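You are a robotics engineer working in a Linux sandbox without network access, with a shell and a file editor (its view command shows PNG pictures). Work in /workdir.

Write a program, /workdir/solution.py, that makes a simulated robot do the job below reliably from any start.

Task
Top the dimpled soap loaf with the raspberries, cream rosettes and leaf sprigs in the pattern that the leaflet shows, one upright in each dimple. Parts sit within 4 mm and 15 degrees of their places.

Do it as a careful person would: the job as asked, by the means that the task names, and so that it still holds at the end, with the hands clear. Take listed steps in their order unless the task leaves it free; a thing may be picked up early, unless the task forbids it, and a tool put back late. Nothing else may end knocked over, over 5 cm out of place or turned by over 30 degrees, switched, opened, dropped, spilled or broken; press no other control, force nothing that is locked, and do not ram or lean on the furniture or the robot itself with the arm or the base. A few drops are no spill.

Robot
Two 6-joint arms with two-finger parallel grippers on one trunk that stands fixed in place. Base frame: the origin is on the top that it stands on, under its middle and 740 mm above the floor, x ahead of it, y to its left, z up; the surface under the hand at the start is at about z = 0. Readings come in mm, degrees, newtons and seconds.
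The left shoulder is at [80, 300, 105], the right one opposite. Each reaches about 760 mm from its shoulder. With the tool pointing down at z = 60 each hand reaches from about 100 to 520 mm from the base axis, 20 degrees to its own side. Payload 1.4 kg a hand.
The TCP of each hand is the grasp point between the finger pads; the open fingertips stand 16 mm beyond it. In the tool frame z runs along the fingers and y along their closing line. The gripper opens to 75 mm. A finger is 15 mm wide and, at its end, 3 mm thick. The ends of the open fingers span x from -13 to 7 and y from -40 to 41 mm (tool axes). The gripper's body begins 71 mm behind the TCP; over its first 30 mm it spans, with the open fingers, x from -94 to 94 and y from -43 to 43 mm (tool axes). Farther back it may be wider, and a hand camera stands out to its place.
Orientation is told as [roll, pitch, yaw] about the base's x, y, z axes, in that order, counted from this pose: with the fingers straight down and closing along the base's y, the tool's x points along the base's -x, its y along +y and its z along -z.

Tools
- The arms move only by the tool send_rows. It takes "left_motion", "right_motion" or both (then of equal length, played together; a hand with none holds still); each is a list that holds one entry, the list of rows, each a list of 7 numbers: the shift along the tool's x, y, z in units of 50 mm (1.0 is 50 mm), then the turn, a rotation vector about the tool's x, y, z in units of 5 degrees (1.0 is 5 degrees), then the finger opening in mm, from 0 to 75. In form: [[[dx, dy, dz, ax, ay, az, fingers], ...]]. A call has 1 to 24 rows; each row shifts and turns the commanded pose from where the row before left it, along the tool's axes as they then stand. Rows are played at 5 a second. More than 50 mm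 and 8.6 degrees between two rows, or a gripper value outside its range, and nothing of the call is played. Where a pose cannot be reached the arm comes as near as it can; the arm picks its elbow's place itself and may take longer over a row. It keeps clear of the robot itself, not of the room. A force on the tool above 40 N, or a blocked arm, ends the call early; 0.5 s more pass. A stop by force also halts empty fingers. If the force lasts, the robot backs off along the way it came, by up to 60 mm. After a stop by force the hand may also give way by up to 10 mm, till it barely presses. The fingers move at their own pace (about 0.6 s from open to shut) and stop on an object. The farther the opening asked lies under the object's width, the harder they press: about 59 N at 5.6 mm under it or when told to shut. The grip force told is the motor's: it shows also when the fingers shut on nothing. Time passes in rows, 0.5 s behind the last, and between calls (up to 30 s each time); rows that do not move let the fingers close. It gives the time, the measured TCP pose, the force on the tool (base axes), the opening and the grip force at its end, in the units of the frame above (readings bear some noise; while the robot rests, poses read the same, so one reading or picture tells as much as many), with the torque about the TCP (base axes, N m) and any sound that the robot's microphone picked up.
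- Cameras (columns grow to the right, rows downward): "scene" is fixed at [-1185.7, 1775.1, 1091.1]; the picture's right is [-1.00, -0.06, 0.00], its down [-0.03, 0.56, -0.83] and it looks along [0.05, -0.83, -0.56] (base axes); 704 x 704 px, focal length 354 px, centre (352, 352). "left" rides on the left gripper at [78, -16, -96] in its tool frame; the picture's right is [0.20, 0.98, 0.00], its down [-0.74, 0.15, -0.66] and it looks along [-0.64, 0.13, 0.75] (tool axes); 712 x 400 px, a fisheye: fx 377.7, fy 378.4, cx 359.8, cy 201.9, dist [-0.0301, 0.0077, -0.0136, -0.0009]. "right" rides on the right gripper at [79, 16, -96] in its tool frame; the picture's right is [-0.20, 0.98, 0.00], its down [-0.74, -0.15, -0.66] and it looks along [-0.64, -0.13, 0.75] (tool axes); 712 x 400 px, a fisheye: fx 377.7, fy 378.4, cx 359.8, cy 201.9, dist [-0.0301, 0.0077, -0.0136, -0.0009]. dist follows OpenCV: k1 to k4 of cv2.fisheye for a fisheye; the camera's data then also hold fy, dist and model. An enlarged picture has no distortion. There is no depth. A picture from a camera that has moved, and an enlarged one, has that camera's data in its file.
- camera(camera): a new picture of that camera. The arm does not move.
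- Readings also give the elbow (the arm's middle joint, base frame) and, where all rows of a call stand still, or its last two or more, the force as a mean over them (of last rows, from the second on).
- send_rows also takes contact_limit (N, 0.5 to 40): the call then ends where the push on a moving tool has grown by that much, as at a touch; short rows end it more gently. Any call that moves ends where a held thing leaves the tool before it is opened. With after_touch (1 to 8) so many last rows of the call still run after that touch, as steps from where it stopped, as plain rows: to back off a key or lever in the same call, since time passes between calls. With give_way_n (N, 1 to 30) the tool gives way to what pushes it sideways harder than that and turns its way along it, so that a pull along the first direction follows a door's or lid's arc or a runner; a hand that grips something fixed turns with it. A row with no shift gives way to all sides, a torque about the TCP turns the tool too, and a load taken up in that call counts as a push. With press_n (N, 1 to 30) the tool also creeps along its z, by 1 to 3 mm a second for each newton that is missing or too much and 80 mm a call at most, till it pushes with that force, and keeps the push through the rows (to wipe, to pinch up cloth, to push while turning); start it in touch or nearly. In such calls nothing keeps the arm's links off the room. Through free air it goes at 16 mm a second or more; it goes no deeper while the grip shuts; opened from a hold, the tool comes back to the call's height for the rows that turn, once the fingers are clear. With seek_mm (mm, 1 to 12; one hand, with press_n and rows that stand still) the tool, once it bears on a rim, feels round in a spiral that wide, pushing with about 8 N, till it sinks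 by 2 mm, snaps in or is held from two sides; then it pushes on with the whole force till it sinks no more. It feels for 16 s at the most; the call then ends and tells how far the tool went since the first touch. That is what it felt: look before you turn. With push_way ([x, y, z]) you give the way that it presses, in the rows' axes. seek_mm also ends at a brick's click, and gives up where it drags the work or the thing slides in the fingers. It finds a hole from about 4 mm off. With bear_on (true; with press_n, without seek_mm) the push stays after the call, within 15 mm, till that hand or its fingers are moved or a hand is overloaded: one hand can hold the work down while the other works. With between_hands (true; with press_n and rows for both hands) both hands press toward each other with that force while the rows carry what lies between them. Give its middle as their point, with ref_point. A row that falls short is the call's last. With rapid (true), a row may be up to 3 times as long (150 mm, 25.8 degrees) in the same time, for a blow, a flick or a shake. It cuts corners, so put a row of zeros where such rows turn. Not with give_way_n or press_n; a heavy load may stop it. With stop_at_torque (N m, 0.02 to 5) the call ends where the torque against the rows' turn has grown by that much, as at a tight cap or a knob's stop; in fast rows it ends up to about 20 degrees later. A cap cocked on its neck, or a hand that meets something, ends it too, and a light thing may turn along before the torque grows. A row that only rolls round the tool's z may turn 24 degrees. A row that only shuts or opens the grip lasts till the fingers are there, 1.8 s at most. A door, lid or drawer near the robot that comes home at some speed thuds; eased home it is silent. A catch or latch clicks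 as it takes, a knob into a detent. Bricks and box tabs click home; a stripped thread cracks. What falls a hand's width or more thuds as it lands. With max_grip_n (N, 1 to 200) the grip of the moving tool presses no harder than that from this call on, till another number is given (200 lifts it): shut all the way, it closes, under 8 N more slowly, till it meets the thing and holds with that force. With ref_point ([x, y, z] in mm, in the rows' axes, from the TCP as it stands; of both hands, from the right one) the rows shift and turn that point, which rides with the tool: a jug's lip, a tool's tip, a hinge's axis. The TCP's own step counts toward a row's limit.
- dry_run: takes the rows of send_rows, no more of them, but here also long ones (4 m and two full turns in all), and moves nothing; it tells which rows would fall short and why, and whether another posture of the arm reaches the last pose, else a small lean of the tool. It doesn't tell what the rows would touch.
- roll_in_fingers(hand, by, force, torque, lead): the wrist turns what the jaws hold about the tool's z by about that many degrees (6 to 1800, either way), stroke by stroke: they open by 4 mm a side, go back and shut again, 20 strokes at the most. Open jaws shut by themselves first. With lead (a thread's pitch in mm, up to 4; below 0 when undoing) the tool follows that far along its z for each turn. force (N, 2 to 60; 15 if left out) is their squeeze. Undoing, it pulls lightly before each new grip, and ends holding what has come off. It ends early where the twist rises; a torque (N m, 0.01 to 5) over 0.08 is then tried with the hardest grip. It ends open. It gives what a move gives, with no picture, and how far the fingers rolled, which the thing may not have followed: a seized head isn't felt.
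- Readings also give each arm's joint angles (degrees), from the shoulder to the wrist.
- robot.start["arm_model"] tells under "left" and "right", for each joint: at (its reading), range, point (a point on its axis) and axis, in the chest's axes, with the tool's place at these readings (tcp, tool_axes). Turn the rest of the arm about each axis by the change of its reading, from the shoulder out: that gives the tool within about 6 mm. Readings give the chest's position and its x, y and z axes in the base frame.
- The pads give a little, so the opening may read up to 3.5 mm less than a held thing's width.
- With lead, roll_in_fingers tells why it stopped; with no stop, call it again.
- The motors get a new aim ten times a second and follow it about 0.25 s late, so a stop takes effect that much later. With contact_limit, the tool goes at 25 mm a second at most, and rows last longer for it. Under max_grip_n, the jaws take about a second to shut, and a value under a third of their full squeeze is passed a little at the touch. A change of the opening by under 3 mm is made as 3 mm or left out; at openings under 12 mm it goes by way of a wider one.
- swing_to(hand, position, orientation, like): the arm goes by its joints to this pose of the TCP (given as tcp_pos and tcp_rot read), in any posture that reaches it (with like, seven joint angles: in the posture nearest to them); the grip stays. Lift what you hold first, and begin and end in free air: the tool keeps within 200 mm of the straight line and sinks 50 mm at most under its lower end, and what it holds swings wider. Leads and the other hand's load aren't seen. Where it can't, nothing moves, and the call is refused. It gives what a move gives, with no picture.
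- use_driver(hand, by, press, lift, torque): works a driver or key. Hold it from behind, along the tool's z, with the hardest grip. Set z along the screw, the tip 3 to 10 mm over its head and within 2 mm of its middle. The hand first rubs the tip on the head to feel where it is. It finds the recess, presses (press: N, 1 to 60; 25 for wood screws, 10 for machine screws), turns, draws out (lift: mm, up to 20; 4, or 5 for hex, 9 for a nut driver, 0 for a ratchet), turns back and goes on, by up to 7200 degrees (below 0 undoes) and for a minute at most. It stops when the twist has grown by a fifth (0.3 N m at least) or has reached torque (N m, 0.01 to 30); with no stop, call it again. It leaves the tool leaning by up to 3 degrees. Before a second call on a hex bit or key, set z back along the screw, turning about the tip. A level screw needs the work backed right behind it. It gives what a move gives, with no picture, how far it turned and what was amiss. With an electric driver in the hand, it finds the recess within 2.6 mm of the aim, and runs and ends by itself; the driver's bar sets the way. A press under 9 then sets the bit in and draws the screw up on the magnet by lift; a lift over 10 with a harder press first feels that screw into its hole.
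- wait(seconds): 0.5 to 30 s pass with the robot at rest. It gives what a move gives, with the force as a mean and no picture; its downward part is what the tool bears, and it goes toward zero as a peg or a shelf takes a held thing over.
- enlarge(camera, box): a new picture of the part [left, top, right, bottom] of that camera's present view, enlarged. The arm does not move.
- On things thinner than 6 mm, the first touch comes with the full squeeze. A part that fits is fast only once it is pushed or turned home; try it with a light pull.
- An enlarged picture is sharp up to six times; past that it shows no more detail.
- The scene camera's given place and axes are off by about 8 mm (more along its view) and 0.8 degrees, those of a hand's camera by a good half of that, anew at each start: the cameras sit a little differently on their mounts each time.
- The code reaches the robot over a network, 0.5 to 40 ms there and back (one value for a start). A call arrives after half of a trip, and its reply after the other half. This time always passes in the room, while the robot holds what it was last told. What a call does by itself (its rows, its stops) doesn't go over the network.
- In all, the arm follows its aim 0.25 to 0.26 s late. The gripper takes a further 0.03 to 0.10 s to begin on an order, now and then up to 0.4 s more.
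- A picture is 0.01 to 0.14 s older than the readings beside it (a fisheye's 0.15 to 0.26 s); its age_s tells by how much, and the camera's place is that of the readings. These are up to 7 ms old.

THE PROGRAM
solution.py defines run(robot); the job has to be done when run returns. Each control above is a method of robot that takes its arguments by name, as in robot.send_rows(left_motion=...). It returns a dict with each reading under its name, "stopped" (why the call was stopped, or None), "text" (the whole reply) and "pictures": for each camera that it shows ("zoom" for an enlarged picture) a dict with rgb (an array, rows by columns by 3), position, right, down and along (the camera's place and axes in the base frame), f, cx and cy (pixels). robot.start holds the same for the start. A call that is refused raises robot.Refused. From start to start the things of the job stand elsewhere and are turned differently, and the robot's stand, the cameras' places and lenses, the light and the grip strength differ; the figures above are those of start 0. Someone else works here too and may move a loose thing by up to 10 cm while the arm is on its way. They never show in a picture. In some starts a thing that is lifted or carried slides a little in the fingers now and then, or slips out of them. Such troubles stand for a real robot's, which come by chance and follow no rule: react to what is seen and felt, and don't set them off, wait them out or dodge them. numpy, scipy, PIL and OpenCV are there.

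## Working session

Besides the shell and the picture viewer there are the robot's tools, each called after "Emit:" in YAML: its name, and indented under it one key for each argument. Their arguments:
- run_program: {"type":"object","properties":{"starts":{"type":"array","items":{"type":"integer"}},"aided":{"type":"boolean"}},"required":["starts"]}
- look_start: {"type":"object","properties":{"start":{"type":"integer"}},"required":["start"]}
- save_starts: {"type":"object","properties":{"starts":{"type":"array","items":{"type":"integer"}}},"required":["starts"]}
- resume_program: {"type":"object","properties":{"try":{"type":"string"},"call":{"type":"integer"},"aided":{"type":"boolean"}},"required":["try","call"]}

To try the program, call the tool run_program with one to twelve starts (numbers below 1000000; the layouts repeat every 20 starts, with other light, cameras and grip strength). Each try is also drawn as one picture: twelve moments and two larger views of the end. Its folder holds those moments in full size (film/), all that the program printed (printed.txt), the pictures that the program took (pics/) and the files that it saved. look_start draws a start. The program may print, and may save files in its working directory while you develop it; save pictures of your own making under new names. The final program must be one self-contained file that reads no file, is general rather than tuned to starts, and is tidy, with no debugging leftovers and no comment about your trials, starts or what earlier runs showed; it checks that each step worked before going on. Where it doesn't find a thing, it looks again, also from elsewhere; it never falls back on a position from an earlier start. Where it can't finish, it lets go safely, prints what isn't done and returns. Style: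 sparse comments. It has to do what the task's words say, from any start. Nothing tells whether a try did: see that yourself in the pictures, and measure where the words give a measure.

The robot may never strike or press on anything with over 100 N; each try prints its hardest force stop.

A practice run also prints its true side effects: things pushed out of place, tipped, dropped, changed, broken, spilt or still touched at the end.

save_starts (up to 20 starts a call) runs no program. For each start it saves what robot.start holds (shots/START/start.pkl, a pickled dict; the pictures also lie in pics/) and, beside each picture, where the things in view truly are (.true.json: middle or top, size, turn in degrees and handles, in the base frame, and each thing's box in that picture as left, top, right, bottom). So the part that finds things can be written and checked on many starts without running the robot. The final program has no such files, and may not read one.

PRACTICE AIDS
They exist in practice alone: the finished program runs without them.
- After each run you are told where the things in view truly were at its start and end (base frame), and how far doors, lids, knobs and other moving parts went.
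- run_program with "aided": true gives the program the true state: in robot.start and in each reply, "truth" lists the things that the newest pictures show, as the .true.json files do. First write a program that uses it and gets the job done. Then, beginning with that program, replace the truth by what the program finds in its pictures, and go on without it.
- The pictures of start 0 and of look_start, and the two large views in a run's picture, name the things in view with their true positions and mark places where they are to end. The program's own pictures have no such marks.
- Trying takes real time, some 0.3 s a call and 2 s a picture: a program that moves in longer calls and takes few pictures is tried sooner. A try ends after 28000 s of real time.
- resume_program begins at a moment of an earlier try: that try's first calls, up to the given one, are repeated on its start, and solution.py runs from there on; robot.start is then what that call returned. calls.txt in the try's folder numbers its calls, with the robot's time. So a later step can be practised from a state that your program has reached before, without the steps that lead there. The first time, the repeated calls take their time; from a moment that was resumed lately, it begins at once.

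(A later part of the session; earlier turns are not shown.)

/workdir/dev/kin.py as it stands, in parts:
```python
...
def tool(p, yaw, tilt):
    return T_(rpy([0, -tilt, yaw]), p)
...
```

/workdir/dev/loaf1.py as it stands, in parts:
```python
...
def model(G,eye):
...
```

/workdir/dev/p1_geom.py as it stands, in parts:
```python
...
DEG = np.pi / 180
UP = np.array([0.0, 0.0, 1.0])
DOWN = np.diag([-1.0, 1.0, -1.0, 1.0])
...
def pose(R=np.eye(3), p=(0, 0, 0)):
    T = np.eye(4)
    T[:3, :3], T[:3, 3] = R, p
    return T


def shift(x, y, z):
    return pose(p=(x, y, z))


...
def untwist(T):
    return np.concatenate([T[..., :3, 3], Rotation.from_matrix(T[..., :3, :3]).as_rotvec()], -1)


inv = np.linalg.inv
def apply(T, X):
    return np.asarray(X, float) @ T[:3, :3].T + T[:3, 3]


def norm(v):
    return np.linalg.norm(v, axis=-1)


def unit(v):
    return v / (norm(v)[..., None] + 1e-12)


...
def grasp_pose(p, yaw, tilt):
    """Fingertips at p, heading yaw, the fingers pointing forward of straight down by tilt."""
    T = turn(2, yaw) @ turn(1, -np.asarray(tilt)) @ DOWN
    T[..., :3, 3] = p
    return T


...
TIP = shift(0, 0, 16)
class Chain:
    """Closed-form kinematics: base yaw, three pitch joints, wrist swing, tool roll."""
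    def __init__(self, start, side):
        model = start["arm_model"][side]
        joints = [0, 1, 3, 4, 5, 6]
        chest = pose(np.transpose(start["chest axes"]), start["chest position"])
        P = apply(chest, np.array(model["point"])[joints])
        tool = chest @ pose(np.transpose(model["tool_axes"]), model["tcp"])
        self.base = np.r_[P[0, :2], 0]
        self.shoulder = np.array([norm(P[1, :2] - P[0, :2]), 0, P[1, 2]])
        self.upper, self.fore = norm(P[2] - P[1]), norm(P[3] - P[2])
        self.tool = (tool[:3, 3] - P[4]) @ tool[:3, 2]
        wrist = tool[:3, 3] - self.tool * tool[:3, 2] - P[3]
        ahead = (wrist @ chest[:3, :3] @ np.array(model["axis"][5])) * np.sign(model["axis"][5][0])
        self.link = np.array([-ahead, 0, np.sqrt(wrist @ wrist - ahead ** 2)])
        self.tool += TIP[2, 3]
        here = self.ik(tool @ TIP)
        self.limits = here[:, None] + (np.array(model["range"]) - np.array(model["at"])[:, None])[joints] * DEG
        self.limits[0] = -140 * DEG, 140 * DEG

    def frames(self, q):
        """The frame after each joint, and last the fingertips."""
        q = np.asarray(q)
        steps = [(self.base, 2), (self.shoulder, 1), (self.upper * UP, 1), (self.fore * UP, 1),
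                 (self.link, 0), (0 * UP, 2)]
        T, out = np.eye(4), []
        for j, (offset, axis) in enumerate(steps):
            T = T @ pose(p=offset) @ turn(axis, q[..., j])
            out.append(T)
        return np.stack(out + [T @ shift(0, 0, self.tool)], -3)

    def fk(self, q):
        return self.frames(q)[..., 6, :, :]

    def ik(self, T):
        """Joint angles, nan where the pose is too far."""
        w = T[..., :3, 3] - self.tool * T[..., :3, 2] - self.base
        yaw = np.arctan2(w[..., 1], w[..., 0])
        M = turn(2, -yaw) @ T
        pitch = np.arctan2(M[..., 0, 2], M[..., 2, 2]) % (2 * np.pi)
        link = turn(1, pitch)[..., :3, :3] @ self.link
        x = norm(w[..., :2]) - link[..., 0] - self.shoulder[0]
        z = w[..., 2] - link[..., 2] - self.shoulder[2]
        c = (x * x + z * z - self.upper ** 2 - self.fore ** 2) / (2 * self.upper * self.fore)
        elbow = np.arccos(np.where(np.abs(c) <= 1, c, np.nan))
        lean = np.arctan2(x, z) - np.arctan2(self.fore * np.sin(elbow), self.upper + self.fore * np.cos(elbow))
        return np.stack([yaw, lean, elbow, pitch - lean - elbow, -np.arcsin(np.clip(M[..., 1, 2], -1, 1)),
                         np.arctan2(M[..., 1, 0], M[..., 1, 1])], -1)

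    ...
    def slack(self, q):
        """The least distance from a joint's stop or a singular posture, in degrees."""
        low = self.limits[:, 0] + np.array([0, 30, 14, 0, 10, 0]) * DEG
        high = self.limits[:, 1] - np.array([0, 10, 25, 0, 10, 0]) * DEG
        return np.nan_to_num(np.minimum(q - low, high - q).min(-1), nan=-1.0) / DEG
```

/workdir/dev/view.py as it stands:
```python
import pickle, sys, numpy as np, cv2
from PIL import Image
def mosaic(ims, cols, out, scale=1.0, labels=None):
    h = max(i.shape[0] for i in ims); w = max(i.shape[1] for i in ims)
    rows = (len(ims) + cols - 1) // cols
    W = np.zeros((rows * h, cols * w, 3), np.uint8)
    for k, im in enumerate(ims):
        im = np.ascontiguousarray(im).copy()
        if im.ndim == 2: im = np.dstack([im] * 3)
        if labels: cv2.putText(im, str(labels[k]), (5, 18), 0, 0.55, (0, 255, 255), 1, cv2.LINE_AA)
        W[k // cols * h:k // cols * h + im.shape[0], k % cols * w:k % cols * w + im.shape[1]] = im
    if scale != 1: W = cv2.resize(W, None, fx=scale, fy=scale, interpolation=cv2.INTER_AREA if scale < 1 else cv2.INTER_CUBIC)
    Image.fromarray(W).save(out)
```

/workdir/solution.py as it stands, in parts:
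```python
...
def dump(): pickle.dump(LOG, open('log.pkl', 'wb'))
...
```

```bash
cd /workdir/dev; cat loaf1.py; cat fing2.py
```

```text
from cam import *
from scipy import ndimage as ndi
FING=np.array([[16,-5.7,5.9,0,-3,6.35,2.76],[-10.7,-28,6.6,0.5,-7,6.2,7.55],[-52,-66.3,7.8,3.6,-14,6.7,24.4]])
def chroma(p):
    f=np.log(cv2.GaussianBlur(p['rgb'].astype(np.float32),(0,0),0.8*max(1,p['f']/500))+6)
    a=f[...,0]-f[...,1]; b=f[...,1]-f[...,2]
    g=cv2.GaussianBlur(p['rgb'].astype(np.float32),(0,0),0.6*max(1,p['f']/500))
    return np.dstack([a-0.35*b,b,g[...,1],g[...,2]])
def hull_px(p,V):
    P=np.concatenate([V[i]*(1-t)+V*t for i in range(len(V)) for t in (0,.25,.5)])
    return cv2.convexHull(np.clip(proj(p,P),-3000,3000).astype(np.int32))
def free_mask(p,C,w,grow=4):
    m=np.zeros(p['rgb'].shape[:2],np.uint8); Ti=inv(C)
    S=np.vstack([FING,[-75,-66,8,0,-40,8,30]])
    for sg in (-1,1):
        V=np.array([[[r[1],sg*(w/2+r[3]),r[0]],[r[2],sg*(w/2+r[3]),r[0]],[r[5],sg*(w/2+r[6]),r[0]],[r[4],sg*(w/2+r[6]),r[0]]] for r in S])
        for k in range(3): cv2.fillConvexPoly(m,hull_px(p,app(Ti,V[k:k+2].reshape(-1,3))),1)
    cv2.fillConvexPoly(m,hull_px(p,app(Ti,np.array([[x,y,z] for x in (-45,12) for y in (-50,50) for z in (-60,-80)],float))),1)
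    m[p['rgb'].max(2)<4]=1
    m[[0,-1]]=1; m[:,[0,-1]]=1
    return cv2.distanceTransform(1-m,cv2.DIST_L2,3)
import os
BIAS=np.zeros(5)
DG=float(os.environ.get('DG',.5)); DS=float(os.environ.get('DS',.5))
G0=dict(px=42.,py=27.5,r=12.8,zs=77.,zm=81.,ai=156.,bi=44.,ao=166.,bo=54.)
def dimples(G): return np.array([[(i-(n-1)/2)*G['px'],y*G['py'],G['zs']] for y,n in ((1,6),(0,7),(-1,6)) for i in range(n)])
def model(G,eye):
    X=[];N=[];K=[]
    for ax,sg in ((0,1),(0,-1),(1,1),(1,-1)):
        for kind,h,l in ((0,(G['ai'],G['bi'])[ax],(G['bi'],G['ai'])[ax]),(1,(G['ao'],G['bo'])[ax],(G['bo'],G['ao'])[ax])):
            out=sg*eye[ax]>((156,44),(166,54))[kind][ax]
            z=(G['zm'] if out else G.get('zw',G['zs'])) if kind==0 else (0 if out else G['zm'])
            t=np.linspace(-l+4,l-4,18 if ax==0 else 64); P=np.zeros((len(t),3)); P[:,ax]=sg*h; P[:,1-ax]=t; P[:,2]=z
            n=np.zeros(3); n[ax]=sg; X.append(P); N.append(np.tile(n*(1 if kind==0 else -1),(len(t),1))); K+=[kind*2+out]*len(t)
    a=np.arange(24)*np.pi/12; u=np.c_[np.cos(a),np.sin(a),0*a]
    for i,d in enumerate(dimples(G)): v=(d-eye)/np.linalg.norm(d-eye); X.append(d+(G['r']+G.get('e',0)*(u@v)[:,None]**2)*u); N.append(-u); K+=[4+i]*24
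    return np.concatenate(X),np.concatenate(N),np.array(K)
def samp(F,uv): return cv2.remap(F,(uv[...,0]-.5).astype(np.float32),(uv[...,1]-.5).astype(np.float32),cv2.INTER_LINEAR,borderMode=cv2.BORDER_CONSTANT)
def measure(p,F,free,T,X,N,K,win):
    tg=np.c_[-N[:,1],N[:,0],N[:,2]]; Xc=app(T,X)
    u=proj(p,Xc); t=proj(p,app(T,X+tg))-u; d=proj(p,app(T,X+N))-u
    t/=np.linalg.norm(t,axis=1)[:,None]+1e-9; n=np.c_[t[:,1],-t[:,0]]; sc=(d*n).sum(1); n*=np.sign(sc)[:,None]; sc=np.abs(sc)
    z=max(1,p['f']/500); w=np.clip(win*sc,1.5*z,45*z)
    ok=(samp(free,u[:,None])[:,0]>4*z)&(sc>0.35*z)&(sc<50)
    idx=np.nonzero(ok)[0]
    if len(idx)<8: return None
    u,t,n,w,K=u[idx],t[idx],n[idx],w[idx],K[idx]
    step=0.5*z*max(1,win/3); m=int(w.max()/step)+8; o=np.arange(-m,m+1)*step
    uv=u[:,None]+o[None,:,None]*n[:,None]
    pr=sum(samp(F,uv+k*z*t[:,None]) for k in (-1.5,0,1.5))/3; fr=samp(free,uv)
    sig=np.where((K<4)[:,None],np.where((K<2)[:,None],pr[...,1]-pr[...,0],pr[...,1])*0.25,pr[...,0])
    g=ndi.gaussian_filter1d(sig,2,order=1,axis=1)*5
    if win<=2.5:
        lum=np.where((K<4)[:,None],-pr[...,3]*0.4,-pr[...,2]*DG); lum=lum/np.abs(lum[:,m-4:m+5]).mean(1,keepdims=True).clip(1)*np.where(K<4,0.4,DG)[:,None]
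        gl=ndi.gaussian_filter1d(lum,1.5,order=1,axis=1)*5
        g=np.where((K==0)[:,None],g,np.where((K<4)[:,None],gl*(ndi.maximum_filter1d(g,5,axis=1)>0.02),gl+DS*g))
    e=g*np.exp(-.5*(o/w[:,None])**2)*(np.abs(o)<=w[:,None])*(fr>3*z); e[:,[0,-1]]=0
    pk=(g>=np.roll(g,1,1))&(g>=np.roll(g,-1,1)); e=e*pk
    i=np.clip(e.argmax(1),1,2*m-1); r=np.arange(len(i)); a,b,c=g[r,i-1],g[r,i],g[r,i+1]
    off=o[i]+step*np.clip(.5*(a-c)/(a-2*b+c-1e-9),-1,1)
    good=(e[r,i]>0.012)
    off=off-z*BIAS[np.minimum(K,4)]
    return dict(i=idx[good],m=(u+off[:,None]*n)[good],n=n[good],w=np.clip(b[good]/0.08,0,1),sc=sc[idx][good],seen=idx,z=z)
def delta(x): return T_(rv(x[3:]),x[:3])
def fit(p,F,free,T,G,wins,sig=(20,0.06),kinds=None):
    T0=T.copy(); piv=T_(np.eye(3),[0,0,130.]); x=np.zeros(6); W=np.r_[[1/sig[0]]*3,[1/sig[1]]*3]
    pose=lambda x: piv@delta(x)@inv(piv)@T0
    for win in wins:
        T=pose(x); X,N,K=model(G,inv(T)[:3,3])
        if win>7: X,N,K=X[K<4],N[K<4],K[K<4]
        M=measure(p,F,free,T,X,N,K,win)
        if M is None or len(M['i'])<10: return None
        f=lambda x:((proj(p,app(pose(x),X[M['i']]))-M['m'])*M['n']).sum(1)/M['z']
        c=np.maximum(win*M['sc']/3/M['z'],0.8)
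        for _ in range(3):
            r=f(x); Jm=np.stack([(f(x+h*e)-r)/h for e,h in zip(np.eye(6),[.01]*3+[1e-4]*3)],1)
            w=M['w']/(1+(r/c)**2)**2/c**2/2
            H=(Jm.T*w)@Jm+np.diag(W**2); x=x-np.linalg.solve(H,(Jm.T*w)@r+W**2*x)
    M.update(T=pose(x),r=f(x),K=K[M['i']],X=X[M['i']],H=H,Kseen=K[M['seen']]); inl=(np.abs(M['r'])<1.2)*M['w']
    M['qe']=inl[M['K']<4].sum()/max(10,(M['Kseen']<4).sum()); M['qd']=inl[M['K']>=4].sum()/max(10,(M['Kseen']>=4).sum()); M['score']=inl.sum()
    return M
def draw(p,M,G):
    im=p['rgb'].copy(); X,N,K=model(G,inv(M['T'])[:3,3])
    for u in proj(p,app(M['T'],X)):
        if 0<u[0]<712 and 0<u[1]<712: im[int(u[1]):int(u[1])+2,int(u[0]):int(u[0])+1]=(0,0,255)
    return im
from cam import *; from view import *
from scipy.optimize import least_squares
from scipy import ndimage as ndi
np.set_printoptions(precision=2,suppress=True,linewidth=150)
Cs=pickle.load(open('nom.pkl','rb'))
sets=[]
for s in range(20):
    d=pickle.load(open(f'../shots/{s}/start.pkl','rb'))
    for side in Cs:
        v=[(d['pictures'][side],d[side+'_grip_width'])]
        if s in (0,1,2,7):
            L=pickle.load(open(f'../runs/004_start{s}/log.pkl','rb'))
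            v+=[(l[1]['pictures'][side],l[2]['read'][side+'_grip_width']) for l in L if l[0] in('fing',) and l[2]['side']==side]
            v+=[(l[1]['pictures']['zoom'],l[2]['read'][side+'_grip_width']) for l in L if l[0] in('fingz','loafz') and l[2]['side']==side][:4]
        sets.append((s,side,[a for a in v if a[1]>10]))
# sections: z, inner x lo, inner x hi, inner y, outer x lo, outer x hi, outer y
S0=np.array([[16,-3,3,0,-3,3,1.6],[-3,-7,7,0,-7,7,6],[-52,-18,18,0,-14,14,26]],float)
def verts(S,w,sg):
    return np.array([[[r[1],sg*(w/2+r[3]),r[0]],[r[2],sg*(w/2+r[3]),r[0]],[r[5],sg*(w/2+r[6]),r[0]],[r[4],sg*(w/2+r[6]),r[0]]] for r in S])
def camT(side,x): return Cs[side]@T_(rv(np.radians(x[3:])),x[:3])
def sil(S,w,p,C):
    Ti=inv(C); out=[]; polys=[]
    for sg in (-1,1):
        V=verts(S,w,sg).reshape(-1,3); Vc=app(Ti,V); n=(Vc[:,:2]/Vc[:,2:]).astype(np.float32)
        for k in range(len(S)-1):
            h=cv2.convexHull(n[4*k:4*k+8],returnPoints=False)[:,0]+4*k; polys.append(n[h])
            for a,b in zip(h,np.roll(h,-1)):
                for t in np.linspace(0.15,0.85,max(2,int(np.linalg.norm(V[a]-V[b])/(1.5 if k==0 else 4)))): out.append((sg,a,b,t,len(polys)-1))
    keep=[]
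    for sg,a,b,t,pi in out:
        V=verts(S,w,sg).reshape(-1,3); X=app(Ti,V[a]*(1-t)+V[b]*t); n=X[:2]/X[2]
        if a//4==b//4 and a//4>0: continue
        if any(cv2.pointPolygonTest(P,(float(n[0]),float(n[1])),True)>-0.004 for j,P in enumerate(polys) if j!=pi and (j//2!=pi//2)): continue
        u=proj(p,X); u2=proj(p,app(Ti,V[a]*(1-t-.01)+V[b]*(t+.01))); d=u2-u; d/=np.linalg.norm(d); nn=np.array([d[1],-d[0]])
        keep.append((sg,a,b,t,*u,*nn))
    return np.array(keep)
def meas(p,K,rng):
    g=np.log(p['rgb'].astype(np.float32).sum(2)+30); sc=p['f']/378
    o=np.arange(-rng-2,rng+2.01,0.25)*sc
    uv=K[:,None,4:6]+o[None,:,None]*K[:,None,6:8]-0.5
    pr=ndi.map_coordinates(np.sqrt(np.exp(g)),[uv[...,1],uv[...,0]],order=1,mode='nearest')
    d=ndi.gaussian_filter1d(pr,3,order=1,axis=1); i=d[:,8:-8].argmax(1)+8
    ok=(d[np.arange(len(d)),i]>0.15)&(K[:,5]<p['rgb'].shape[0]-10)&(K[:,4]>5)&(K[:,4]<707)
    return K[ok],(K[:,4:6]+o[i][:,None]*K[:,6:8])[ok]
def res(S,x,side,obs):
    Ti=inv(camT(side,x)); r=[]
    for p,w,K,M in obs:
        V=verts(S,w,1).reshape(-1,3); X=V[K[:,1].astype(int)]*(1-K[:,3:4])+V[K[:,2].astype(int)]*K[:,3:4]; X[:,1]*=K[:,0]
        r.append(((proj(p,app(Ti,X))-M)*K[:,6:8]).sum(1)*378/p['f'])
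    return np.concatenate(r)
S=S0.copy(); xs=np.zeros((len(sets),6))
for it,rng in enumerate((22,14,8,5,3,2,2)):
    O=[[(p,w,*meas(p,sil(S,w,p,camT(side,xs[i])),rng)) for p,w in v] for i,(s,side,v) in enumerate(sets)]
    def f(z):
        Sx=z[:21].reshape(3,7); X=z[21:].reshape(-1,6)
        rs=[res(Sx,X[i],sets[i][1],O[i]) for i in range(len(sets))]
        c=rng/5; r=np.concatenate(rs); r=np.sign(r)*np.sqrt(c*c*np.log1p(r*r/c/c))/(0.5*c+0.3)
        pr=(Sx-S0)/np.array([[.05,3,3,.3,3,3,2],[8,5,5,.3,5,5,4],[.1,8,8,2,8,8,8]])*3
        return np.r_[r,(X/np.array([3,3,3,.3,.3,.3])).ravel()*3,pr.ravel()]
    from scipy.sparse import lil_matrix
    ns=[sum(len(o[2]) for o in Oi) for Oi in O]; N=sum(ns); sp=lil_matrix((N+xs.size+21,21+xs.size),dtype=int); sp[:N,:21]=1; sp[-21:,:21]=1; a=0
    for i,n in enumerate(ns): sp[a:a+n,21+6*i:27+6*i]=1; sp[N+6*i:N+6*i+6,21+6*i:27+6*i]=1; a+=n
    z=least_squares(f,np.r_[S.ravel(),xs.ravel()],jac_sparsity=sp,max_nfev=12,x_scale='jac').x
    S=z[:21].reshape(3,7); xs=z[21:].reshape(-1,6)
    r=np.concatenate([res(S,xs[i],sets[i][1],O[i]) for i in range(len(sets))]); print(rng,N,np.median(np.abs(r)))
print(S); print(xs.mean(0),xs.std(0)); print(xs[:6])
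pickle.dump((S,{(s,side):camT(side,x) for (s,side,v),x in zip(sets,xs)}),open('fing.pkl','wb'))
ims=[]
for i,j in ((2,5),(3,5),(2,6),(3,6)):
    p,w=sets[i][2][j]; im=p['rgb'].copy()
    for k in sil(S,w,p,camT(sets[i][1],xs[i])): cv2.circle(im,(int(k[4]),int(k[5])),2,(0,255,255),-1)
    ims.append(im)
mosaic(ims,4,'../pics/v.png',scale=0.65)
```

```bash
cd /workdir/dev; python3 -c "
import pickle,json
d=pickle.load(open('../shots/0/start.pkl','rb'))
print(json.dumps(d['arm_model']))
print(d['text'] if 'text' in d else d.keys())
"; cat ex2.py; cat ../shots/0/pics/000_left.true.json | head -c 1800
```

```text
{"left": {"at": [0.39, 25.61, 0.0, 75.91, 80.8, 89.74, 0.42], "range": [[-148.0, 173.0], [-88.0, 118.0], [0.0, 0.0], [2.0, 175.0], [-88.0, 88.0], [2.0, 178.0], [-118.0, 118.0]], "point": [[60.0, 300.0, -40.9], [80.0, 299.8, 0.0], [80.0, 299.8, 0.0], [194.1, 299.1, 238.1], [446.1, 297.4, 248.0], [482.6, 297.1, 172.5], [441.7, 297.2, 138.8]], "axis": [[0.0, 0.0, -1.0], [0.0068, 1.0, 0.0], [0.0, 0.0, 0.0], [0.0068, 1.0, 0.0], [0.0068, 1.0, 0.0], [0.9992, -0.0068, -0.0404], [0.0404, 0.0043, 0.9992]], "slides": [false, false, false, false, false, false, false], "tcp": [392.5, 296.7, 9.7], "tool_axes": [[-0.9992, -0.0005, 0.0404], [-0.0007, 1.0, -0.0043], [-0.0404, -0.0043, -0.9992]]}, "right": {"at": [0.39, 26.52, 0.0, 73.44, 81.73, 89.71, 0.57], "range": [[-148.0, 173.0], [-88.0, 118.0], [0.0, 0.0], [2.0, 175.0], [-88.0, 88.0], [2.0, 178.0], [-118.0, 118.0]], "point": [[60.0, -300.0, -40.9], [80.0, -299.8, 0.0], [80.0, -299.8, 0.0], [197.9, -299.0, 236.3], [449.6, -297.4, 253.0], [486.8, -297.1, 177.8], [446.3, -297.2, 143.7]], "axis": [[0.0, 0.0, 1.0], [-0.0067, 1.0, 0.0], [0.0, 0.0, 0.0], [-0.0067, 1.0, 0.0], [-0.0067, 1.0, 0.0], [-0.9995, -0.0067, 0.0296], [-0.0296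, 0.0048, -0.9996]], "slides": [false, false, false, false, false, false, false], "tcp": [398.5, -296.4, 14.1], "tool_axes": [[-0.9996, 0.0032, 0.0296], [0.0033, 1.0, 0.0047], [-0.0296, 0.0048, -0.9996]]}}
time_s: 0.0
left_tcp_pos: [392.7, 296.7, 114.7]
left_tcp_rot: [-0.2, 2.3, 0.0]
left_ft_force: [0.6, -0.8, -0.2]
left_moment: [0.01, 0.01, -0.01]
left_grip_width: 75.0
left_gripper_force: 0.1
left_joint angles: [0.4, 25.6, 0.0, 75.9, 80.8, 89.7, 0.4]
left_elbow: [194.0, 298.9, 342.9]
right_tcp_pos: [398.6, -296.2, 119.2]
right_tcp_rot: [0.3, 1.7, -0.2]
right_ft_force: [0.0, 0.1, -0.5]
right_moment: [0.04, 0.0, 0.01]
right_grip_width: 75.0
right_gripper_force: 0.0
right_joint angles: [0.4, 26.5, 0.0, 73.4, 81.7, 89.7, 0.6]
right_elbow: [197.9, -299.1, 341.0]
chest position: [-0.1, -0.0, 105.1]
chest axes: [[1.0, 0.0, 0.0], [0.0, 1.0, 0.0], [0.0, 0.0, 1.0]]
def run(robot):
    keep('start', robot.start)
    tr = robot.start['truth']; lf = [t for t in tr if 'loaf' in t['name']][0]; TL = loaf_T(lf)
    rng = np.random.default_rng(int(lf['centre'][0]))
    L, R = Arm(robot, 'left'), Arm(robot, 'right')
    def shot(A, tag, box=None):
        r = robot.camera(camera=A.side) if box is None else robot.enlarge(camera=A.side, box=box)
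        keep(tag, r, cmd=A.cmd.copy(), side=A.side, read={k: v for k, v in A.last.items() if k not in ('pictures', 'truth')})
    for A, sg in ((L, 1), (R, -1)):
        A.go(tool([250, sg * 330, 160], 0, 12))
    for A, sg in ((L, 1), (R, -1)):
        A.go(tool([250, sg * 330, 160], 0, 12))
        for w in (75, 50, 30, 15, 0):
            A.open = float(w); A.go(A.cmd, hold=4); shot(A, 'fing')
            if w in (30, 0): shot(A, 'fingz', [256, 60, 456, 260])
        A.open = 32.
        base = np.array([60, sg * 300.])
        n = 0
        for _ in range(400):
            p = app(TL, [rng.uniform(-140, 140), rng.uniform(-40, 40), rng.choice([118, 125, 135, 160])])
            d = p[:2] - base; rad = np.degrees(np.arctan2(d[1], d[0]))
            T = tool(p, rad + rng.uniform(-45, 45), rng.uniform(3, 25))
            q, e = A.kin.ik(T)
            if e > 0.1 or abs(q[3]) > np.radians(84) or q[2] < np.radians(25): continue
            if n == 0: A.go(tool([250, sg * 200, 165], -sg * 20, 15))
            A.go(T, hold=1); shot(A, 'loaf'); n += 1
            if n % 5 == 1: shot(A, 'loafz', [156, 0, 556, 400])
            if n % 7 == 0:
                for st in ([0, 0, -2], [2, 0, 0], [-4, 0, 0], [0, 4, 0], [0, -8, 0]):
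                    T = A.cmd.copy(); T[:3, 3] += st; A.go(T, hold=1); shot(A, 'loafs')
            if n == 14: break
        A.go(tool([250, sg * 200, 165], -sg * 20, 15))
        names = ['raspberry'] if sg == 1 else ['rosette', 'leaf']
        for nm in names:
            c = [t['centre'] for t in tr if nm in t['name']][0]
            d = np.array(c[:2]) - base; rad = np.degrees(np.arctan2(d[1], d[0]))
            if np.linalg.norm(d) > 440: continue
            A.go(tool([c[0], c[1], 150], rad, 15))
            for z, tl in ((90, 15), (55, 10)):
                A.go(tool([c[0], c[1], z], rad, tl), hold=1); shot(A, 'tray')
            shot(A, 'trayz', [256, 0, 456, 200])
            A.go(tool([c[0], c[1], 150], rad, 15))
        A.go(tool([200, sg * 380, 160], sg * 20, 12))
    dump()
{"time_s": 0.0, "things": [{"name": "dimpled soap loaf", "centre": [247.0, -66.0, 44.0], "size": [332.0, 108.0, 87.0], "yaw": 110.0, "tilt": 0, "foot_top_z": [0.0, 87.0]}, {"name": "raspberry embed", "centre": [322.0, 190.0, 14.0], "size": [21.0, 21.0, 20.0], "yaw": -65.0, "tilt": 0, "foot_top_z": [4.0, 24.0], "box": [161, -100, 223, -47]}, {"name": "raspberry embed", "centre": [272.0, 281.0, 14.0], "size": [21.0, 21.0, 20.0], "yaw": 51.0, "tilt": 0, "foot_top_z": [4.0, 24.0], "box": [362, -168, 414, -128]}, {"name": "raspberry embed", "centre": [272.0, 235.0, 14.0], "size": [21.0, 21.0, 20.0], "yaw": 98.0, "tilt": 0, "foot_top_z": [4.0, 24.0], "box": [260, -178, 319, -135]}, {"name": "raspberry embed", "centre": [272.0, 189.0, 14.0], "size": [21.0, 21.0, 20.0], "yaw": 145.0, "tilt": 0, "foot_top_z": [4.0, 24.0], "box": [166, -178, 240, -124]}, {"name": "raspberry embed", "centre": [318.0, 281.0, 14.0], "size": [21.0, 21.0, 20.0], "yaw": -168.0, "tilt": 0, "foot_top_z": [4.0, 24.0], "box":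 [344, -91, 393, -48]}, {"name": "raspberry embed", "centre": [318.0, 235.0, 14.0], "size": [21.0, 21.0, 20.0], "yaw": -121.0, "tilt": 0, "foot_top_z": [4.0, 24.0], "box": [247, -104, 301, -57]}, {"name": "cream rosette", "centre": [223.0, -299.0, 15.0], "size": [22.0, 20.0, 21.0], "yaw": -90.0, "tilt": 0, "foot_top_z": [4.0, 26.0]}, {"name": "cream rosette", "centre": [223.0, -345.0, 15.0], "size": [22.0, 20.0, 21.0], "yaw": -43.0, "tilt": 0, "foot_top_z": [4.0, 26.0]}, {"name": "cream rosette", "centre": [223.0, -391.0, 15.0], "size": [22.0, 20.0, 21.0], "yaw": 4.0, "tilt": 0, "foot_top_z": [4.0, 26.0]}, {"name": "cream rosette", "centre": [269.0, -299.0, 15.0], "size": [22.0, 20.0, 21.0], "yaw": 51.0, "tilt": 0, "foot_top_z": [4.0, 26.0]}, {"name": "cream rosette", "centre": [269.0,
```

```bash
cd /workdir/dev; python3 -c "
import pickle
from view import *
L=pickle.load(open('../runs/004_start1/log.pkl','rb'))
ims=[];lab=[]
for t,r,k in L:
    for c,p in r['pictures'].items():
        if t in('loaf','tray','fing') and p['rgb'].shape[0]==400: ims.append(p['rgb']); lab.append(t+str(len(ims)))
print(len(ims))
idx=[0,7,10,18,20,24]
mosaic([ims[i] for i in idx],2,'../pics/v.png',1.0,[lab[i] for i in idx])
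"
```

```text
44
```

View /workdir/pics/v.png

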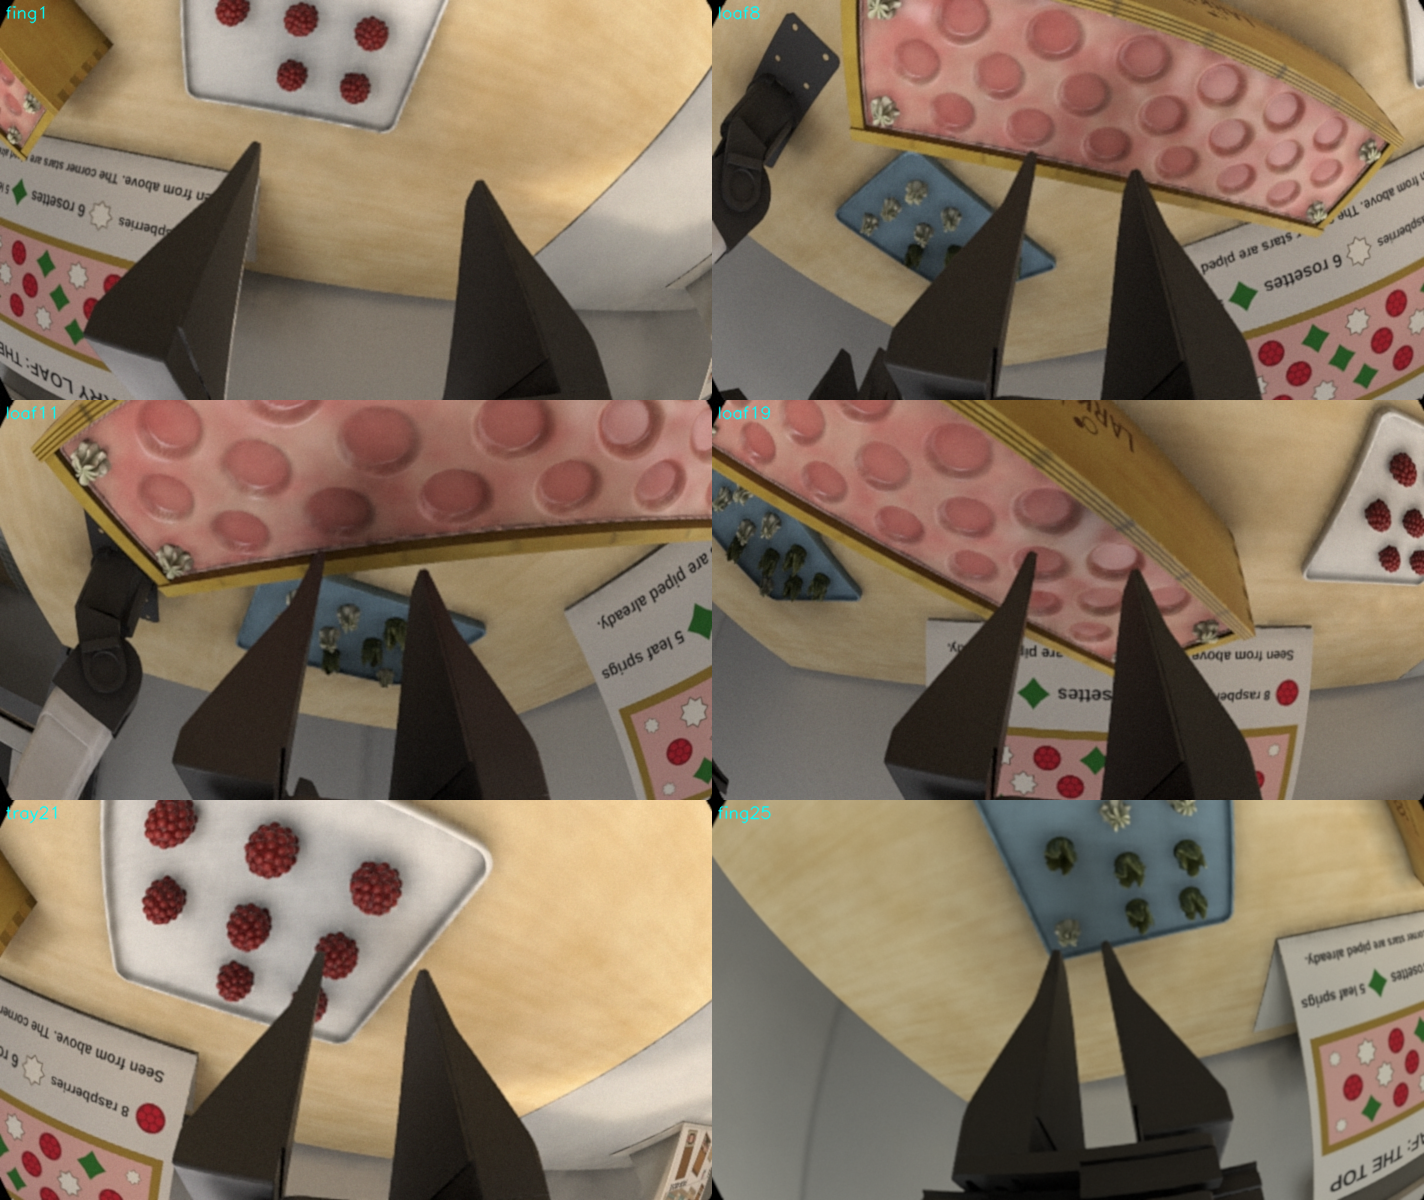

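```bash
cd /workdir/dev; python3 - <<'E'
s=open('p1_geom.py').read()
old=s[s.index('        self.tool = (tool[:3, 3] - P[4])'):s.index('    def frames')]
new='''        self.link = ((P[4] - P[3]) @ tool[:3, 2]) * UP
        self.tool = apply(inv(tool @ TIP), P[3] + self.link[2] * tool[:3, 2]) * (-1, 0, -1)
        here = self.ik(tool @ TIP)
        self.limits = here[:, None] + (np.array(model["range"]) - np.array(model["at"])[:, None])[joints] * DEG
        self.limits[[0, 4, 5]] = np.outer((140, 88, 118), (-DEG, DEG))

'''
s=s.replace(old,new).replace("T @ shift(0, 0, self.tool)]","T @ pose(p=self.tool)]").replace("w = T[..., :3, 3] - self.tool * T[..., :3, 2] - self.base","w = T[..., :3, 3] - T[..., :3, :3] @ self.tool - self.base")
open('p1_geom.py','w').write(s)
E
cat > t8.py <<'E'
from p1_geom import *
import pickle
np.set_printoptions(precision=2,suppress=True,linewidth=150)
for st in (0,1,2,7):
  L=pickle.load(open(f'../runs/004_start{st}/log.pkl','rb'))
  start=L[0][1]
  for side in('left','right'):
    c=Chain(start,side); D=[];E=[]
    for t,r,k in L[1:]:
        if k['side']!=side: continue
        rd=k['read']; T=pose(Rotation.from_euler('xyz',rd[side+'_tcp_rot'],degrees=True).as_matrix(),rd[side+'_tcp_pos'])@DOWN@TIP
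        q=c.ik(T); j=np.array(rd[side+'_joint angles'])[[0,1,3,4,5,6]]
        D.append(np.r_[q/DEG,j]); E.append(np.abs(c.fk(q)-T).max())
    D=np.array(D); sg=np.sign([np.corrcoef(D[:,i],D[:,6+i])[0,1] for i in range(6)])
    d=D[:,:6]-sg*D[:,6:]
    print(st,side,sg,d.mean(0),d.std(0),max(E)); print(c.base,c.shoulder,c.upper,c.fore,c.link,c.tool,(c.limits/DEG).ravel())
E
python3 t8.py
```

```text
0 left [-1.  1.  1.  1. -1. -1.] [  0.02  -0.01 -13.7   13.7   90.     0.  ] [0.04 0.08 0.12 0.08 0.04 0.06] 1.9895196601282805e-13
[ 59.9 300.    0. ] [ 20.    0.  105.1] 264.0282371262589 252.20011895318368 [ 0.    0.   73.97] [ 43.93  -0.   182.3 ] [-140.    140.    -88.01  117.99  -11.76  161.24  -74.24  101.76  -88.     88.   -118.    118.  ]
0 right [1. 1. 1. 1. 1. 1.] [ -0.02   0.   -13.73  13.71 -90.    -0.04] [0.05 0.05 0.05 0.06 0.05 0.04] 1.8474111129762605e-13
[  59.9 -300.     0. ] [ 20.    0.  105.1] 264.08093456362957 252.25847854928483 [ 0.    0.   74.07] [ 44.     0.   182.23] [-140.    140.    -88.    118.    -11.75  161.25  -74.24  101.76  -88.     88.   -118.    118.  ]
1 left [-1.  1.  1.  1. -1. -1.] [ -0.02  -0.02 -13.75  13.74  89.99  -0.01] [0.04 0.05 0.05 0.05 0.05 0.05] 1.2789769243681803e-13
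[ 60.1 300.    0. ] [ 20.    0.  105.1] 264.0285211866324 252.25649644756427 [ 0.    0.   74.02] [ 44.05  -0.   182.32] [-140.    140.    -88.    118.    -11.77  161.23  -74.23  101.77  -88.     88.   -118.    118.  ]
1 right [1. 1. 1. 1. 1. 1.] [  0.03  -0.01 -13.74  13.74 -89.99   0.01] [0.04 0.05 0.06 0.05 0.04 0.05] 1.4210854715202004e-13
[  60.1 -300.     0. ] [ 20.    0.  105.1] 264.0363043219625 252.25126362418882 [ 0.    0.   74.07] [ 43.99   0.   182.23] [-140.    140.    -88.01  117.99  -11.76  161.24  -74.23  101.77  -88.     88.   -118.    118.  ]
2 left [-1.  1.  1.  1. -1. -1.] [ -0.02  -0.02 -13.73  13.74  90.    -0.02] [0.04 0.05 0.05 0.04 0.05 0.07] 1.4210854715202004e-13
[ 60.1 300.    0. ] [ 20.    0.  105.1] 264.03645581623755 252.2300735439769 [ 0.    0.   73.97] [ 44.06  -0.   182.34] [-140.    140.    -87.99  118.01  -11.77  161.23  -74.23  101.77  -88.     88.   -118.    118.  ]
2 right [1. 1. 1. 1. 1. 1.] [  0.01  -0.04 -13.71  13.73 -89.99   0.02] [0.04 0.05 0.08 0.06 0.06 0.04] 1.4210854715202004e-13
[  60.1 -300.     0. ] [ 20.    0.  105.1] 263.99170441511984 252.30564797483237 [ 0.    0.   74.02] [ 44.01   0.   182.26] [-140.    140.    -88.01  117.99  -11.76  161.24  -74.23  101.77  -88.     88.   -118.    118.  ]
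7 left [-1.  1.  1.  1. -1. -1.] [  0.01   0.01 -13.79  13.78  90.     0.  ] [0.04 0.04 0.06 0.06 0.05 0.07] 1.5631940186722204e-13
[ 59.9 300.1   0. ] [ 20.   0. 105.] 263.97469575699864 252.25649644756425 [ 0.    0.   73.94] [ 43.94  -0.   182.35] [-140.    140.    -88.01  117.99  -11.76  161.24  -74.24  101.76  -88.     88.   -118.    118.  ]
7 right [1. 1. 1. 1. 1. 1.] [ -0.02   0.01 -13.78  13.76 -90.01  -0.01] [0.05 0.05 0.07 0.06 0.05 0.05] 1.3500311979441904e-13
[  59.9 -299.9    0. ] [ 20.   0. 105.] 263.99344688836504 252.2175251642914 [ 0.  0. 74.] [ 44.02   0.   182.32] [-140.    140.    -87.99  118.01  -11.77  161.23  -74.24  101.76  -88.     88.   -118.    118.  ]
```

```bash
cd /workdir/dev; cat > rec.py <<'E'


# ---- development only: records every call
import pickle as _pk, time as _time, traceback as _tb
LOG = []
def note(tag, **kw): LOG.append(('note', tag, kw))
class Recorder:
    def __init__(s, robot):
        s._r = robot; s.start = robot.start; s.Refused = robot.Refused; s.n = 0; s.truth = robot.start.get('truth')
        LOG.append(('start', {}, s._pack(robot.start)))
    def _pack(s, r):
        d = {k: v for k, v in r.items() if k != 'pictures'}; d['pictures'] = {}
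        for c, p in r.get('pictures', {}).items():
            p = dict(p); p['png'] = cv2.imencode('.png', p.pop('rgb'), [cv2.IMWRITE_PNG_COMPRESSION, 1])[1].tobytes(); d['pictures'][c] = p
        return d
    def __getattr__(s, name):
        def call(**kw):
            r = getattr(s._r, name)(**kw); s.n += 1
            if r.get('truth'): s.truth = r['truth']
            LOG.append((name, kw, s._pack(r)))
            return r
        return call
_run = run
def run(robot):
    t0 = _time.time()
    try: _run(Recorder(robot))
    except Exception: _tb.print_exc(file=__import__('sys').stdout)
    finally:
        _pk.dump(LOG, open('log.pkl', 'wb')); print('real %.0f s, cpu %.0f s, %d entries' % (_time.time() - t0, _time.process_time(), len(LOG)))
E
cat > logs.py <<'E'
import pickle, glob, cv2, numpy as np
def load(path):
    if not path.endswith('.pkl'): path=sorted(glob.glob(f'/workdir/runs/{path}'))[-1]+'/log.pkl'
    return pickle.load(open(path,'rb'))
def unpack(r):
    r=dict(r); r['pictures']={c:dict(p,rgb=cv2.imdecode(np.frombuffer(p['png'],np.uint8),1)) for c,p in r['pictures'].items()}
    return r
E
cat > ex3.py <<'E'


class Hand:
    def __init__(s, robot, side):
        s.robot, s.side, s.chain = robot, side, Chain(robot.start, side)
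        s.read(robot.start); s.cmd = s.q.copy(); s.aim = s.T @ inv(TIP); s.opening = 75.
    def read(s, r):
        s.T = pose(Rotation.from_euler('xyz', r[s.side + '_tcp_rot'], degrees=True).as_matrix(), r[s.side + '_tcp_pos']) @ DOWN @ TIP
        s.q = s.chain.ik(s.T)
    def rows(s, qs):
        rows = []
        for T in s.chain.fk(qs) @ inv(TIP):
            x = untwist(inv(s.aim) @ T); s.aim = T
            rows.append([*map(float, x / ([50] * 3 + [5 * DEG] * 3)), float(s.opening)])
        return rows
    def go(s, q, hold=0, n=None):
        qs = np.linspace(s.cmd, q, 41); F = s.chain.fk(qs); d = untwist(inv(F[:-1]) @ F[1:])
        n = n or int(np.ceil(max(norm(d[:, :3]).max() * 40 / 35, norm(d[:, 3:]).max() * 40 / (7 * DEG), 1)))
        rows = s.rows(np.r_[np.linspace(s.cmd, q, n + 1)[1:], np.tile(q, (hold, 1))]); s.cmd = np.array(q)
        for i in range(0, len(rows), 24):
            r = s.robot.send_rows(**{s.side + '_motion': [rows[i:i + 24]]}); s.read(r)
            if r['stopped']: print('stopped', r['text'])
        note('go', side=s.side, cmd=s.cmd.copy(), q=s.q.copy())
        return r
    def to(s, p, yaw, tilt, **k): return s.go(s.chain.ik(grasp_pose(p, yaw * DEG, tilt * DEG)), **k)

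def run(robot):
    np.set_printoptions(precision=2, suppress=True, linewidth=150)
    L, R = Hand(robot, 'left'), Hand(robot, 'right')
    for H, sg in ((L, 1), (R, -1)):
        H.to([300, sg * 330, 135], 0, 12); H.to([200, sg * 380, 150], sg * 20, 12)
    print(robot.dry_run(left_motion=[[[-12, 0, 0, 0, 0, 0, 75]]])['text'])
    L.to([250, 200, 150], -20, 15)
    for j in range(6):
        for st in [.1] * 10 + [-.1] * 12:
            if j in (0, 1, 2) or st == st:
                q = L.cmd.copy(); q[j] += st * DEG * 1.5; L.go(q)
        if j == 1: break
    for k in range(40):
        q = L.cmd + np.random.default_rng(k).normal(0, 0.5 * DEG, 6); L.go(q, hold=k % 2 * 2)
    L.to([230, 230, 190], -90, 30)
    for yaw in (90, 0, 45):
        R.to([250, -100, 150], yaw, 12)
        for w in (75, 25) if yaw != 45 else (25,):
            R.opening = w; R.go(R.cmd, hold=3)
            note('other', T=R.T, w=w)
            robot.camera(camera='left')
    R.to([200, -380, 150], -20, 12)
E
cat p1_geom.py ex3.py rec.py > ../solution.py; python3 - <<'E'
from p1_geom import *
import pickle
np.set_printoptions(precision=1,suppress=True)
d=pickle.load(open('../shots/0/start.pkl','rb'))
for side,p,y,t in (('left',[230,230,190],-90,30),('left',[230,260,170],-80,45),('left',[200,250,190],-70,45),('right',[250,-100,150],90,12),('right',[250,-100,150],0,12),('right',[250,-100,150],45,12),('left',[200,380,150],20,12),('left',[300,330,135],0,12)):
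    c=Chain(d,side); q=c.ik(grasp_pose(p,y*DEG,t*DEG)); print(side,q/DEG,c.slack(q))
E
```

```text
left [ -5.7 -19.7  88.8 107.6  29.8  83.5] -5.871778584469032
left [ 20.2 -20.2  98.8 111.5  44.1 104.3] -9.699840761160281
left [ 21.5 -31.4  99.7 113.2  45.   92.1] -11.480559882791711
right [ 47.2  -0.1  80.7  90.6  -8.1 -42.2] 11.174622901350443
right [45.7 -0.  80.6 91.   8.6 45.1] 10.740225846113514
right [46.4 -0.7 81.4 87.3  0.3  1.4] 14.47357822087889
left [ 29.4 -25.2 100.1  93.3   2.    9.2] 8.482379626009099
left [ 7.  -8.5 92.  84.6  1.4  6.8] 17.172046156022517
```

```bash
cd /workdir/dev; python3 - <<'E'
from p1_geom import *
import pickle
np.set_printoptions(precision=1,suppress=True)
d=pickle.load(open('../shots/0/start.pkl','rb'))
c=Chain(d,'left'); M=inv(TIP)@pickle.load(open('nom.pkl','rb'))['left']
rng=np.random.default_rng(0)
q=rng.uniform([-40,-30,40,0,-70,-110],[60,40,130,95,70,110],(200000,6))*DEG
q=q[c.slack(q)>4]; H=c.fk(q); C=H@M
for tgt in ([260,-100,240],):
    X=(inv(C)@np.r_[tgt,1])[:,:3]; ang=np.arccos(unit(X)@unit(np.array([0,-.2,1])))/DEG
    ok=(H[:,2,3]>150)&(H[:,1,3]>80)&(H[:,0,3]<320)&(C[:,2,3]>170)&(ang<6)&(abs(norm(X)-300)<30)&(C[:,0,3]>120)
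    i=np.nonzero(ok)[0]; i=i[np.argsort(abs(C[i,2,3]-230)+abs(C[i,0,3]-260))[:4]]
    for k in i: print(q[k]/DEG,H[k,:3,3],C[k,:3,3],C[k,:3,1])
E
```

```text
[-16.   -4.6  77.5  94.2  61.9  47.9] [263.1  90.3 252.1] [233.8 225.  248.8] [0.5 0.2 0.8]
```

```bash
cd /workdir/dev; sed -i 's/L.to(\[230, 230, 190\], -90, 30)/L.go(np.array([-12, -8, 80, 94, 62, 48]) * DEG)/; s/R.to(\[250, -100, 150\]/R.to([260, -110, 150]/' ex3.py; cat p1_geom.py ex3.py rec.py > ../solution.py
```

```text
(no output)
```

Emit:
run_program:
  starts: [2]

```text
start 2: the program ran to its end; ended at 99 s after 105 calls; force stops 0; side effects: none; picture: runs/005_start2/film.png
truly, at the start (base frame, mm): dimpled soap loaf middle [199.0, 92.0, 44.0], turned 84.0 degrees; raspberry embed middle [176.0, 431.0, 14.0], turned -90.0 degrees; raspberry embed middle [176.0, 385.0, 14.0], turned -43.0 degrees; raspberry embed middle [176.0, 339.0, 14.0], turned 4.0 degrees; raspberry embed middle [222.0, 431.0, 14.0], turned 51.0 degrees; raspberry embed middle [222.0, 385.0, 14.0], turned 98.0 degrees; raspberry embed middle [222.0, 339.0, 14.0], turned 145.0 degrees; raspberry embed middle [268.0, 431.0, 14.0], turned -168.0 degrees; raspberry embed middle [276.0, 333.0, 14.0], turned -150.0 degrees; cream rosette middle [302.0, -254.0, 15.0], turned -165.0 degrees; cream rosette middle [219.0, -195.0, 15.0], turned 98.0 degrees; cream rosette middle [219.0, -241.0, 15.0], turned 145.0 degrees; leaf sprig middle [265.0, -149.0, 17.0], turned -90.0 degrees; leaf sprig middle [265.0, -241.0, 17.0], turned 4.0 degrees; leaf sprig middle [311.0, -149.0, 17.0], turned 51.0 degrees; leaf sprig middle [313.0, -214.0, 17.0], turned -116.0 degrees
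truly, at the end (base frame, mm): dimpled soap loaf middle [199.0, 92.0, 44.0], turned 84.0 degrees; cream rosette middle [173.0, -149.0, 15.0], turned -90.0 degrees; cream rosette middle [302.0, -254.0, 15.0], turned -165.0 degrees; cream rosette middle [173.0, -241.0, 15.0], turned 4.0 degrees; cream rosette middle [219.0, -149.0, 15.0], turned 51.0 degrees; cream rosette middle [219.0, -195.0, 15.0], turned 98.0 degrees; cream rosette middle [219.0, -241.0, 15.0], turned 145.0 degrees; leaf sprig middle [265.0, -149.0, 17.0], turned -90.0 degrees; leaf sprig middle [171.0, -195.0, 17.0], turned -140.0 degrees; leaf sprig middle [265.0, -241.0, 17.0], turned 4.0 degrees; leaf sprig middle [311.0, -149.0, 17.0], turned 51.0 degrees; leaf sprig middle [313.0, -214.0, 17.0], turned -116.0 degrees; rosette tray middle [242.0, -195.0, 6.0], turned -90.0 degrees; topping leaflet middle [454.0, 198.0, 133.0], turned -98.0 degrees; raspberry tray middle [222.0, 385.0, 6.0], turned -90.0 degrees
left hand would fall short: row 1 (row 1: joint 4 at its end (1 is at the shoulder); short by 395.0 mm and 0.0 degrees; no clear posture reaches the last pose from here)
real 159 s, cpu 1 s, 210 entries
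```

```bash
cd /workdir/dev; python3 - <<'E'
from logs import *; from view import *; from p1_geom import *
np.set_printoptions(precision=2,suppress=True,linewidth=170)
L=load('005_start2')
G=[k for t,tag,k in L if t=='note' and tag=='go' and k['side']=='left']
for g in G[2:25]+G[25:47:1]: print((g['cmd']-G[2]['cmd'])[:2]/DEG,(g['q']-g['cmd'])/DEG)
ims=[unpack(r)['pictures']['left']['rgb'] for t,kw,r in L if t=='camera']
mosaic(ims,2,'../pics/v.png')
E
```

```text
[0. 0.] [-0.33 -0.12  0.28  0.16 -0.09 -0.14]
[0.15 0.  ] [-0.4  -0.1   0.2   0.09  0.01 -0.05]
[0.3 0. ] [-0.13  0.14 -0.07  0.14  0.02 -0.03]
[0.45 0.  ] [-0.18  0.14 -0.08  0.13  0.02 -0.03]
[0.6 0. ] [-0.28  0.17 -0.1   0.12  0.03  0.01]
[0.75 0.  ] [-0.33  0.18 -0.11  0.13 -0.02 -0.18]
[0.9 0. ] [-0.17  0.15 -0.11  0.14  0.11 -0.08]
[1.05 0.  ] [-0.16  0.16 -0.11  0.14  0.15  0.08]
[1.2 0. ] [-0.23  0.18 -0.13  0.14  0.04  0.06]
[1.35 0.  ] [-0.32  0.18 -0.13  0.15  0.01 -0.08]
[1.5 0. ] [-0.37  0.19 -0.13  0.15  0.01 -0.08]
[1.35 0.  ] [-0.22  0.19 -0.13  0.15  0.01 -0.08]
[1.2 0. ] [-0.07  0.19 -0.13  0.15  0.01 -0.08]
[1.05 0.  ] [ 0.    0.17 -0.12  0.15  0.01 -0.05]
[0.9 0. ] [-0.05  0.18 -0.13  0.15  0.01 -0.06]
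[0.75 0.  ] [-0.14  0.2  -0.12  0.13 -0.05 -0.28]
[0.6 0. ] [ 0.01  0.19 -0.06  0.07  0.03  0.01]
[0.45 0.  ] [ 0.09  0.17 -0.08  0.1   0.04  0.03]
[0.3 0. ] [ 0.25  0.19 -0.09  0.09  0.04  0.04]
[0.15 0.  ] [ 0.06  0.13 -0.07  0.15 -0.05  0.09]
[0. 0.] [ 0.31  0.15 -0.06  0.1   0.08  0.2 ]
[-0.15  0.  ] [ 0.22  0.15 -0.03  0.08  0.04  0.06]
[-0.3  0. ] [ 0.27  0.14 -0.03  0.09  0.02 -0.04]
[-0.3   0.15] [ 0.27 -0.01 -0.03  0.08  0.09  0.25]
[-0.3  0.3] [ 0.12 -0.18  0.05  0.04 -0.04  0.1 ]
[-0.3   0.45] [ 0.21 -0.25 -0.01  0.1   0.09  0.19]
[-0.3  0.6] [ 0.12 -0.01 -0.01  0.12  0.05  0.19]
[-0.3   0.75] [ 0.14 -0.19  0.01  0.13  0.05  0.2 ]
[-0.3  0.9] [ 0.12 -0.31 -0.01  0.12  0.05  0.19]
[-0.3   1.05] [ 0.01 -0.19  0.01  0.14 -0.04  0.07]
[-0.3  1.2] [ 0.05 -0.18  0.01  0.09 -0.02  0.1 ]
[-0.3   1.35] [ 0.02 -0.32 -0.    0.08 -0.02  0.08]
[-0.3  1.5] [ 0.17 -0.17  0.02  0.05  0.05  0.21]
[-0.3   1.35] [ 0.2  -0.   -0.01  0.07  0.04  0.15]
[-0.3  1.2] [ 0.24  0.11 -0.01  0.11  0.04  0.18]
[-0.3   1.05] [ 0.24  0.26 -0.01  0.11  0.04  0.18]
[-0.3  0.9] [ 0.04  0.19 -0.02  0.04 -0.02  0.09]
[-0.3   0.75] [0.19 0.34 0.   0.   0.09 0.14]
[-0.3  0.6] [ 0.06  0.2   0.02 -0.02  0.02  0.03]
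[-0.3   0.45] [ 0.02  0.35 -0.    0.01  0.04  0.09]
[-0.3  0.3] [ 0.01  0.1   0.03 -0.02 -0.02  0.09]
[-0.3   0.15] [ 0.09  0.23  0.04 -0.02 -0.02  0.08]
[-0.3  0. ] [ 0.28  0.13 -0.02 -0.03  0.09  0.27]
[-0.3  -0.15] [ 0.22  0.28 -0.02 -0.02  0.07  0.21]
[-0.3 -0.3] [ 0.16  0.43 -0.02 -0.03  0.08  0.25]
```

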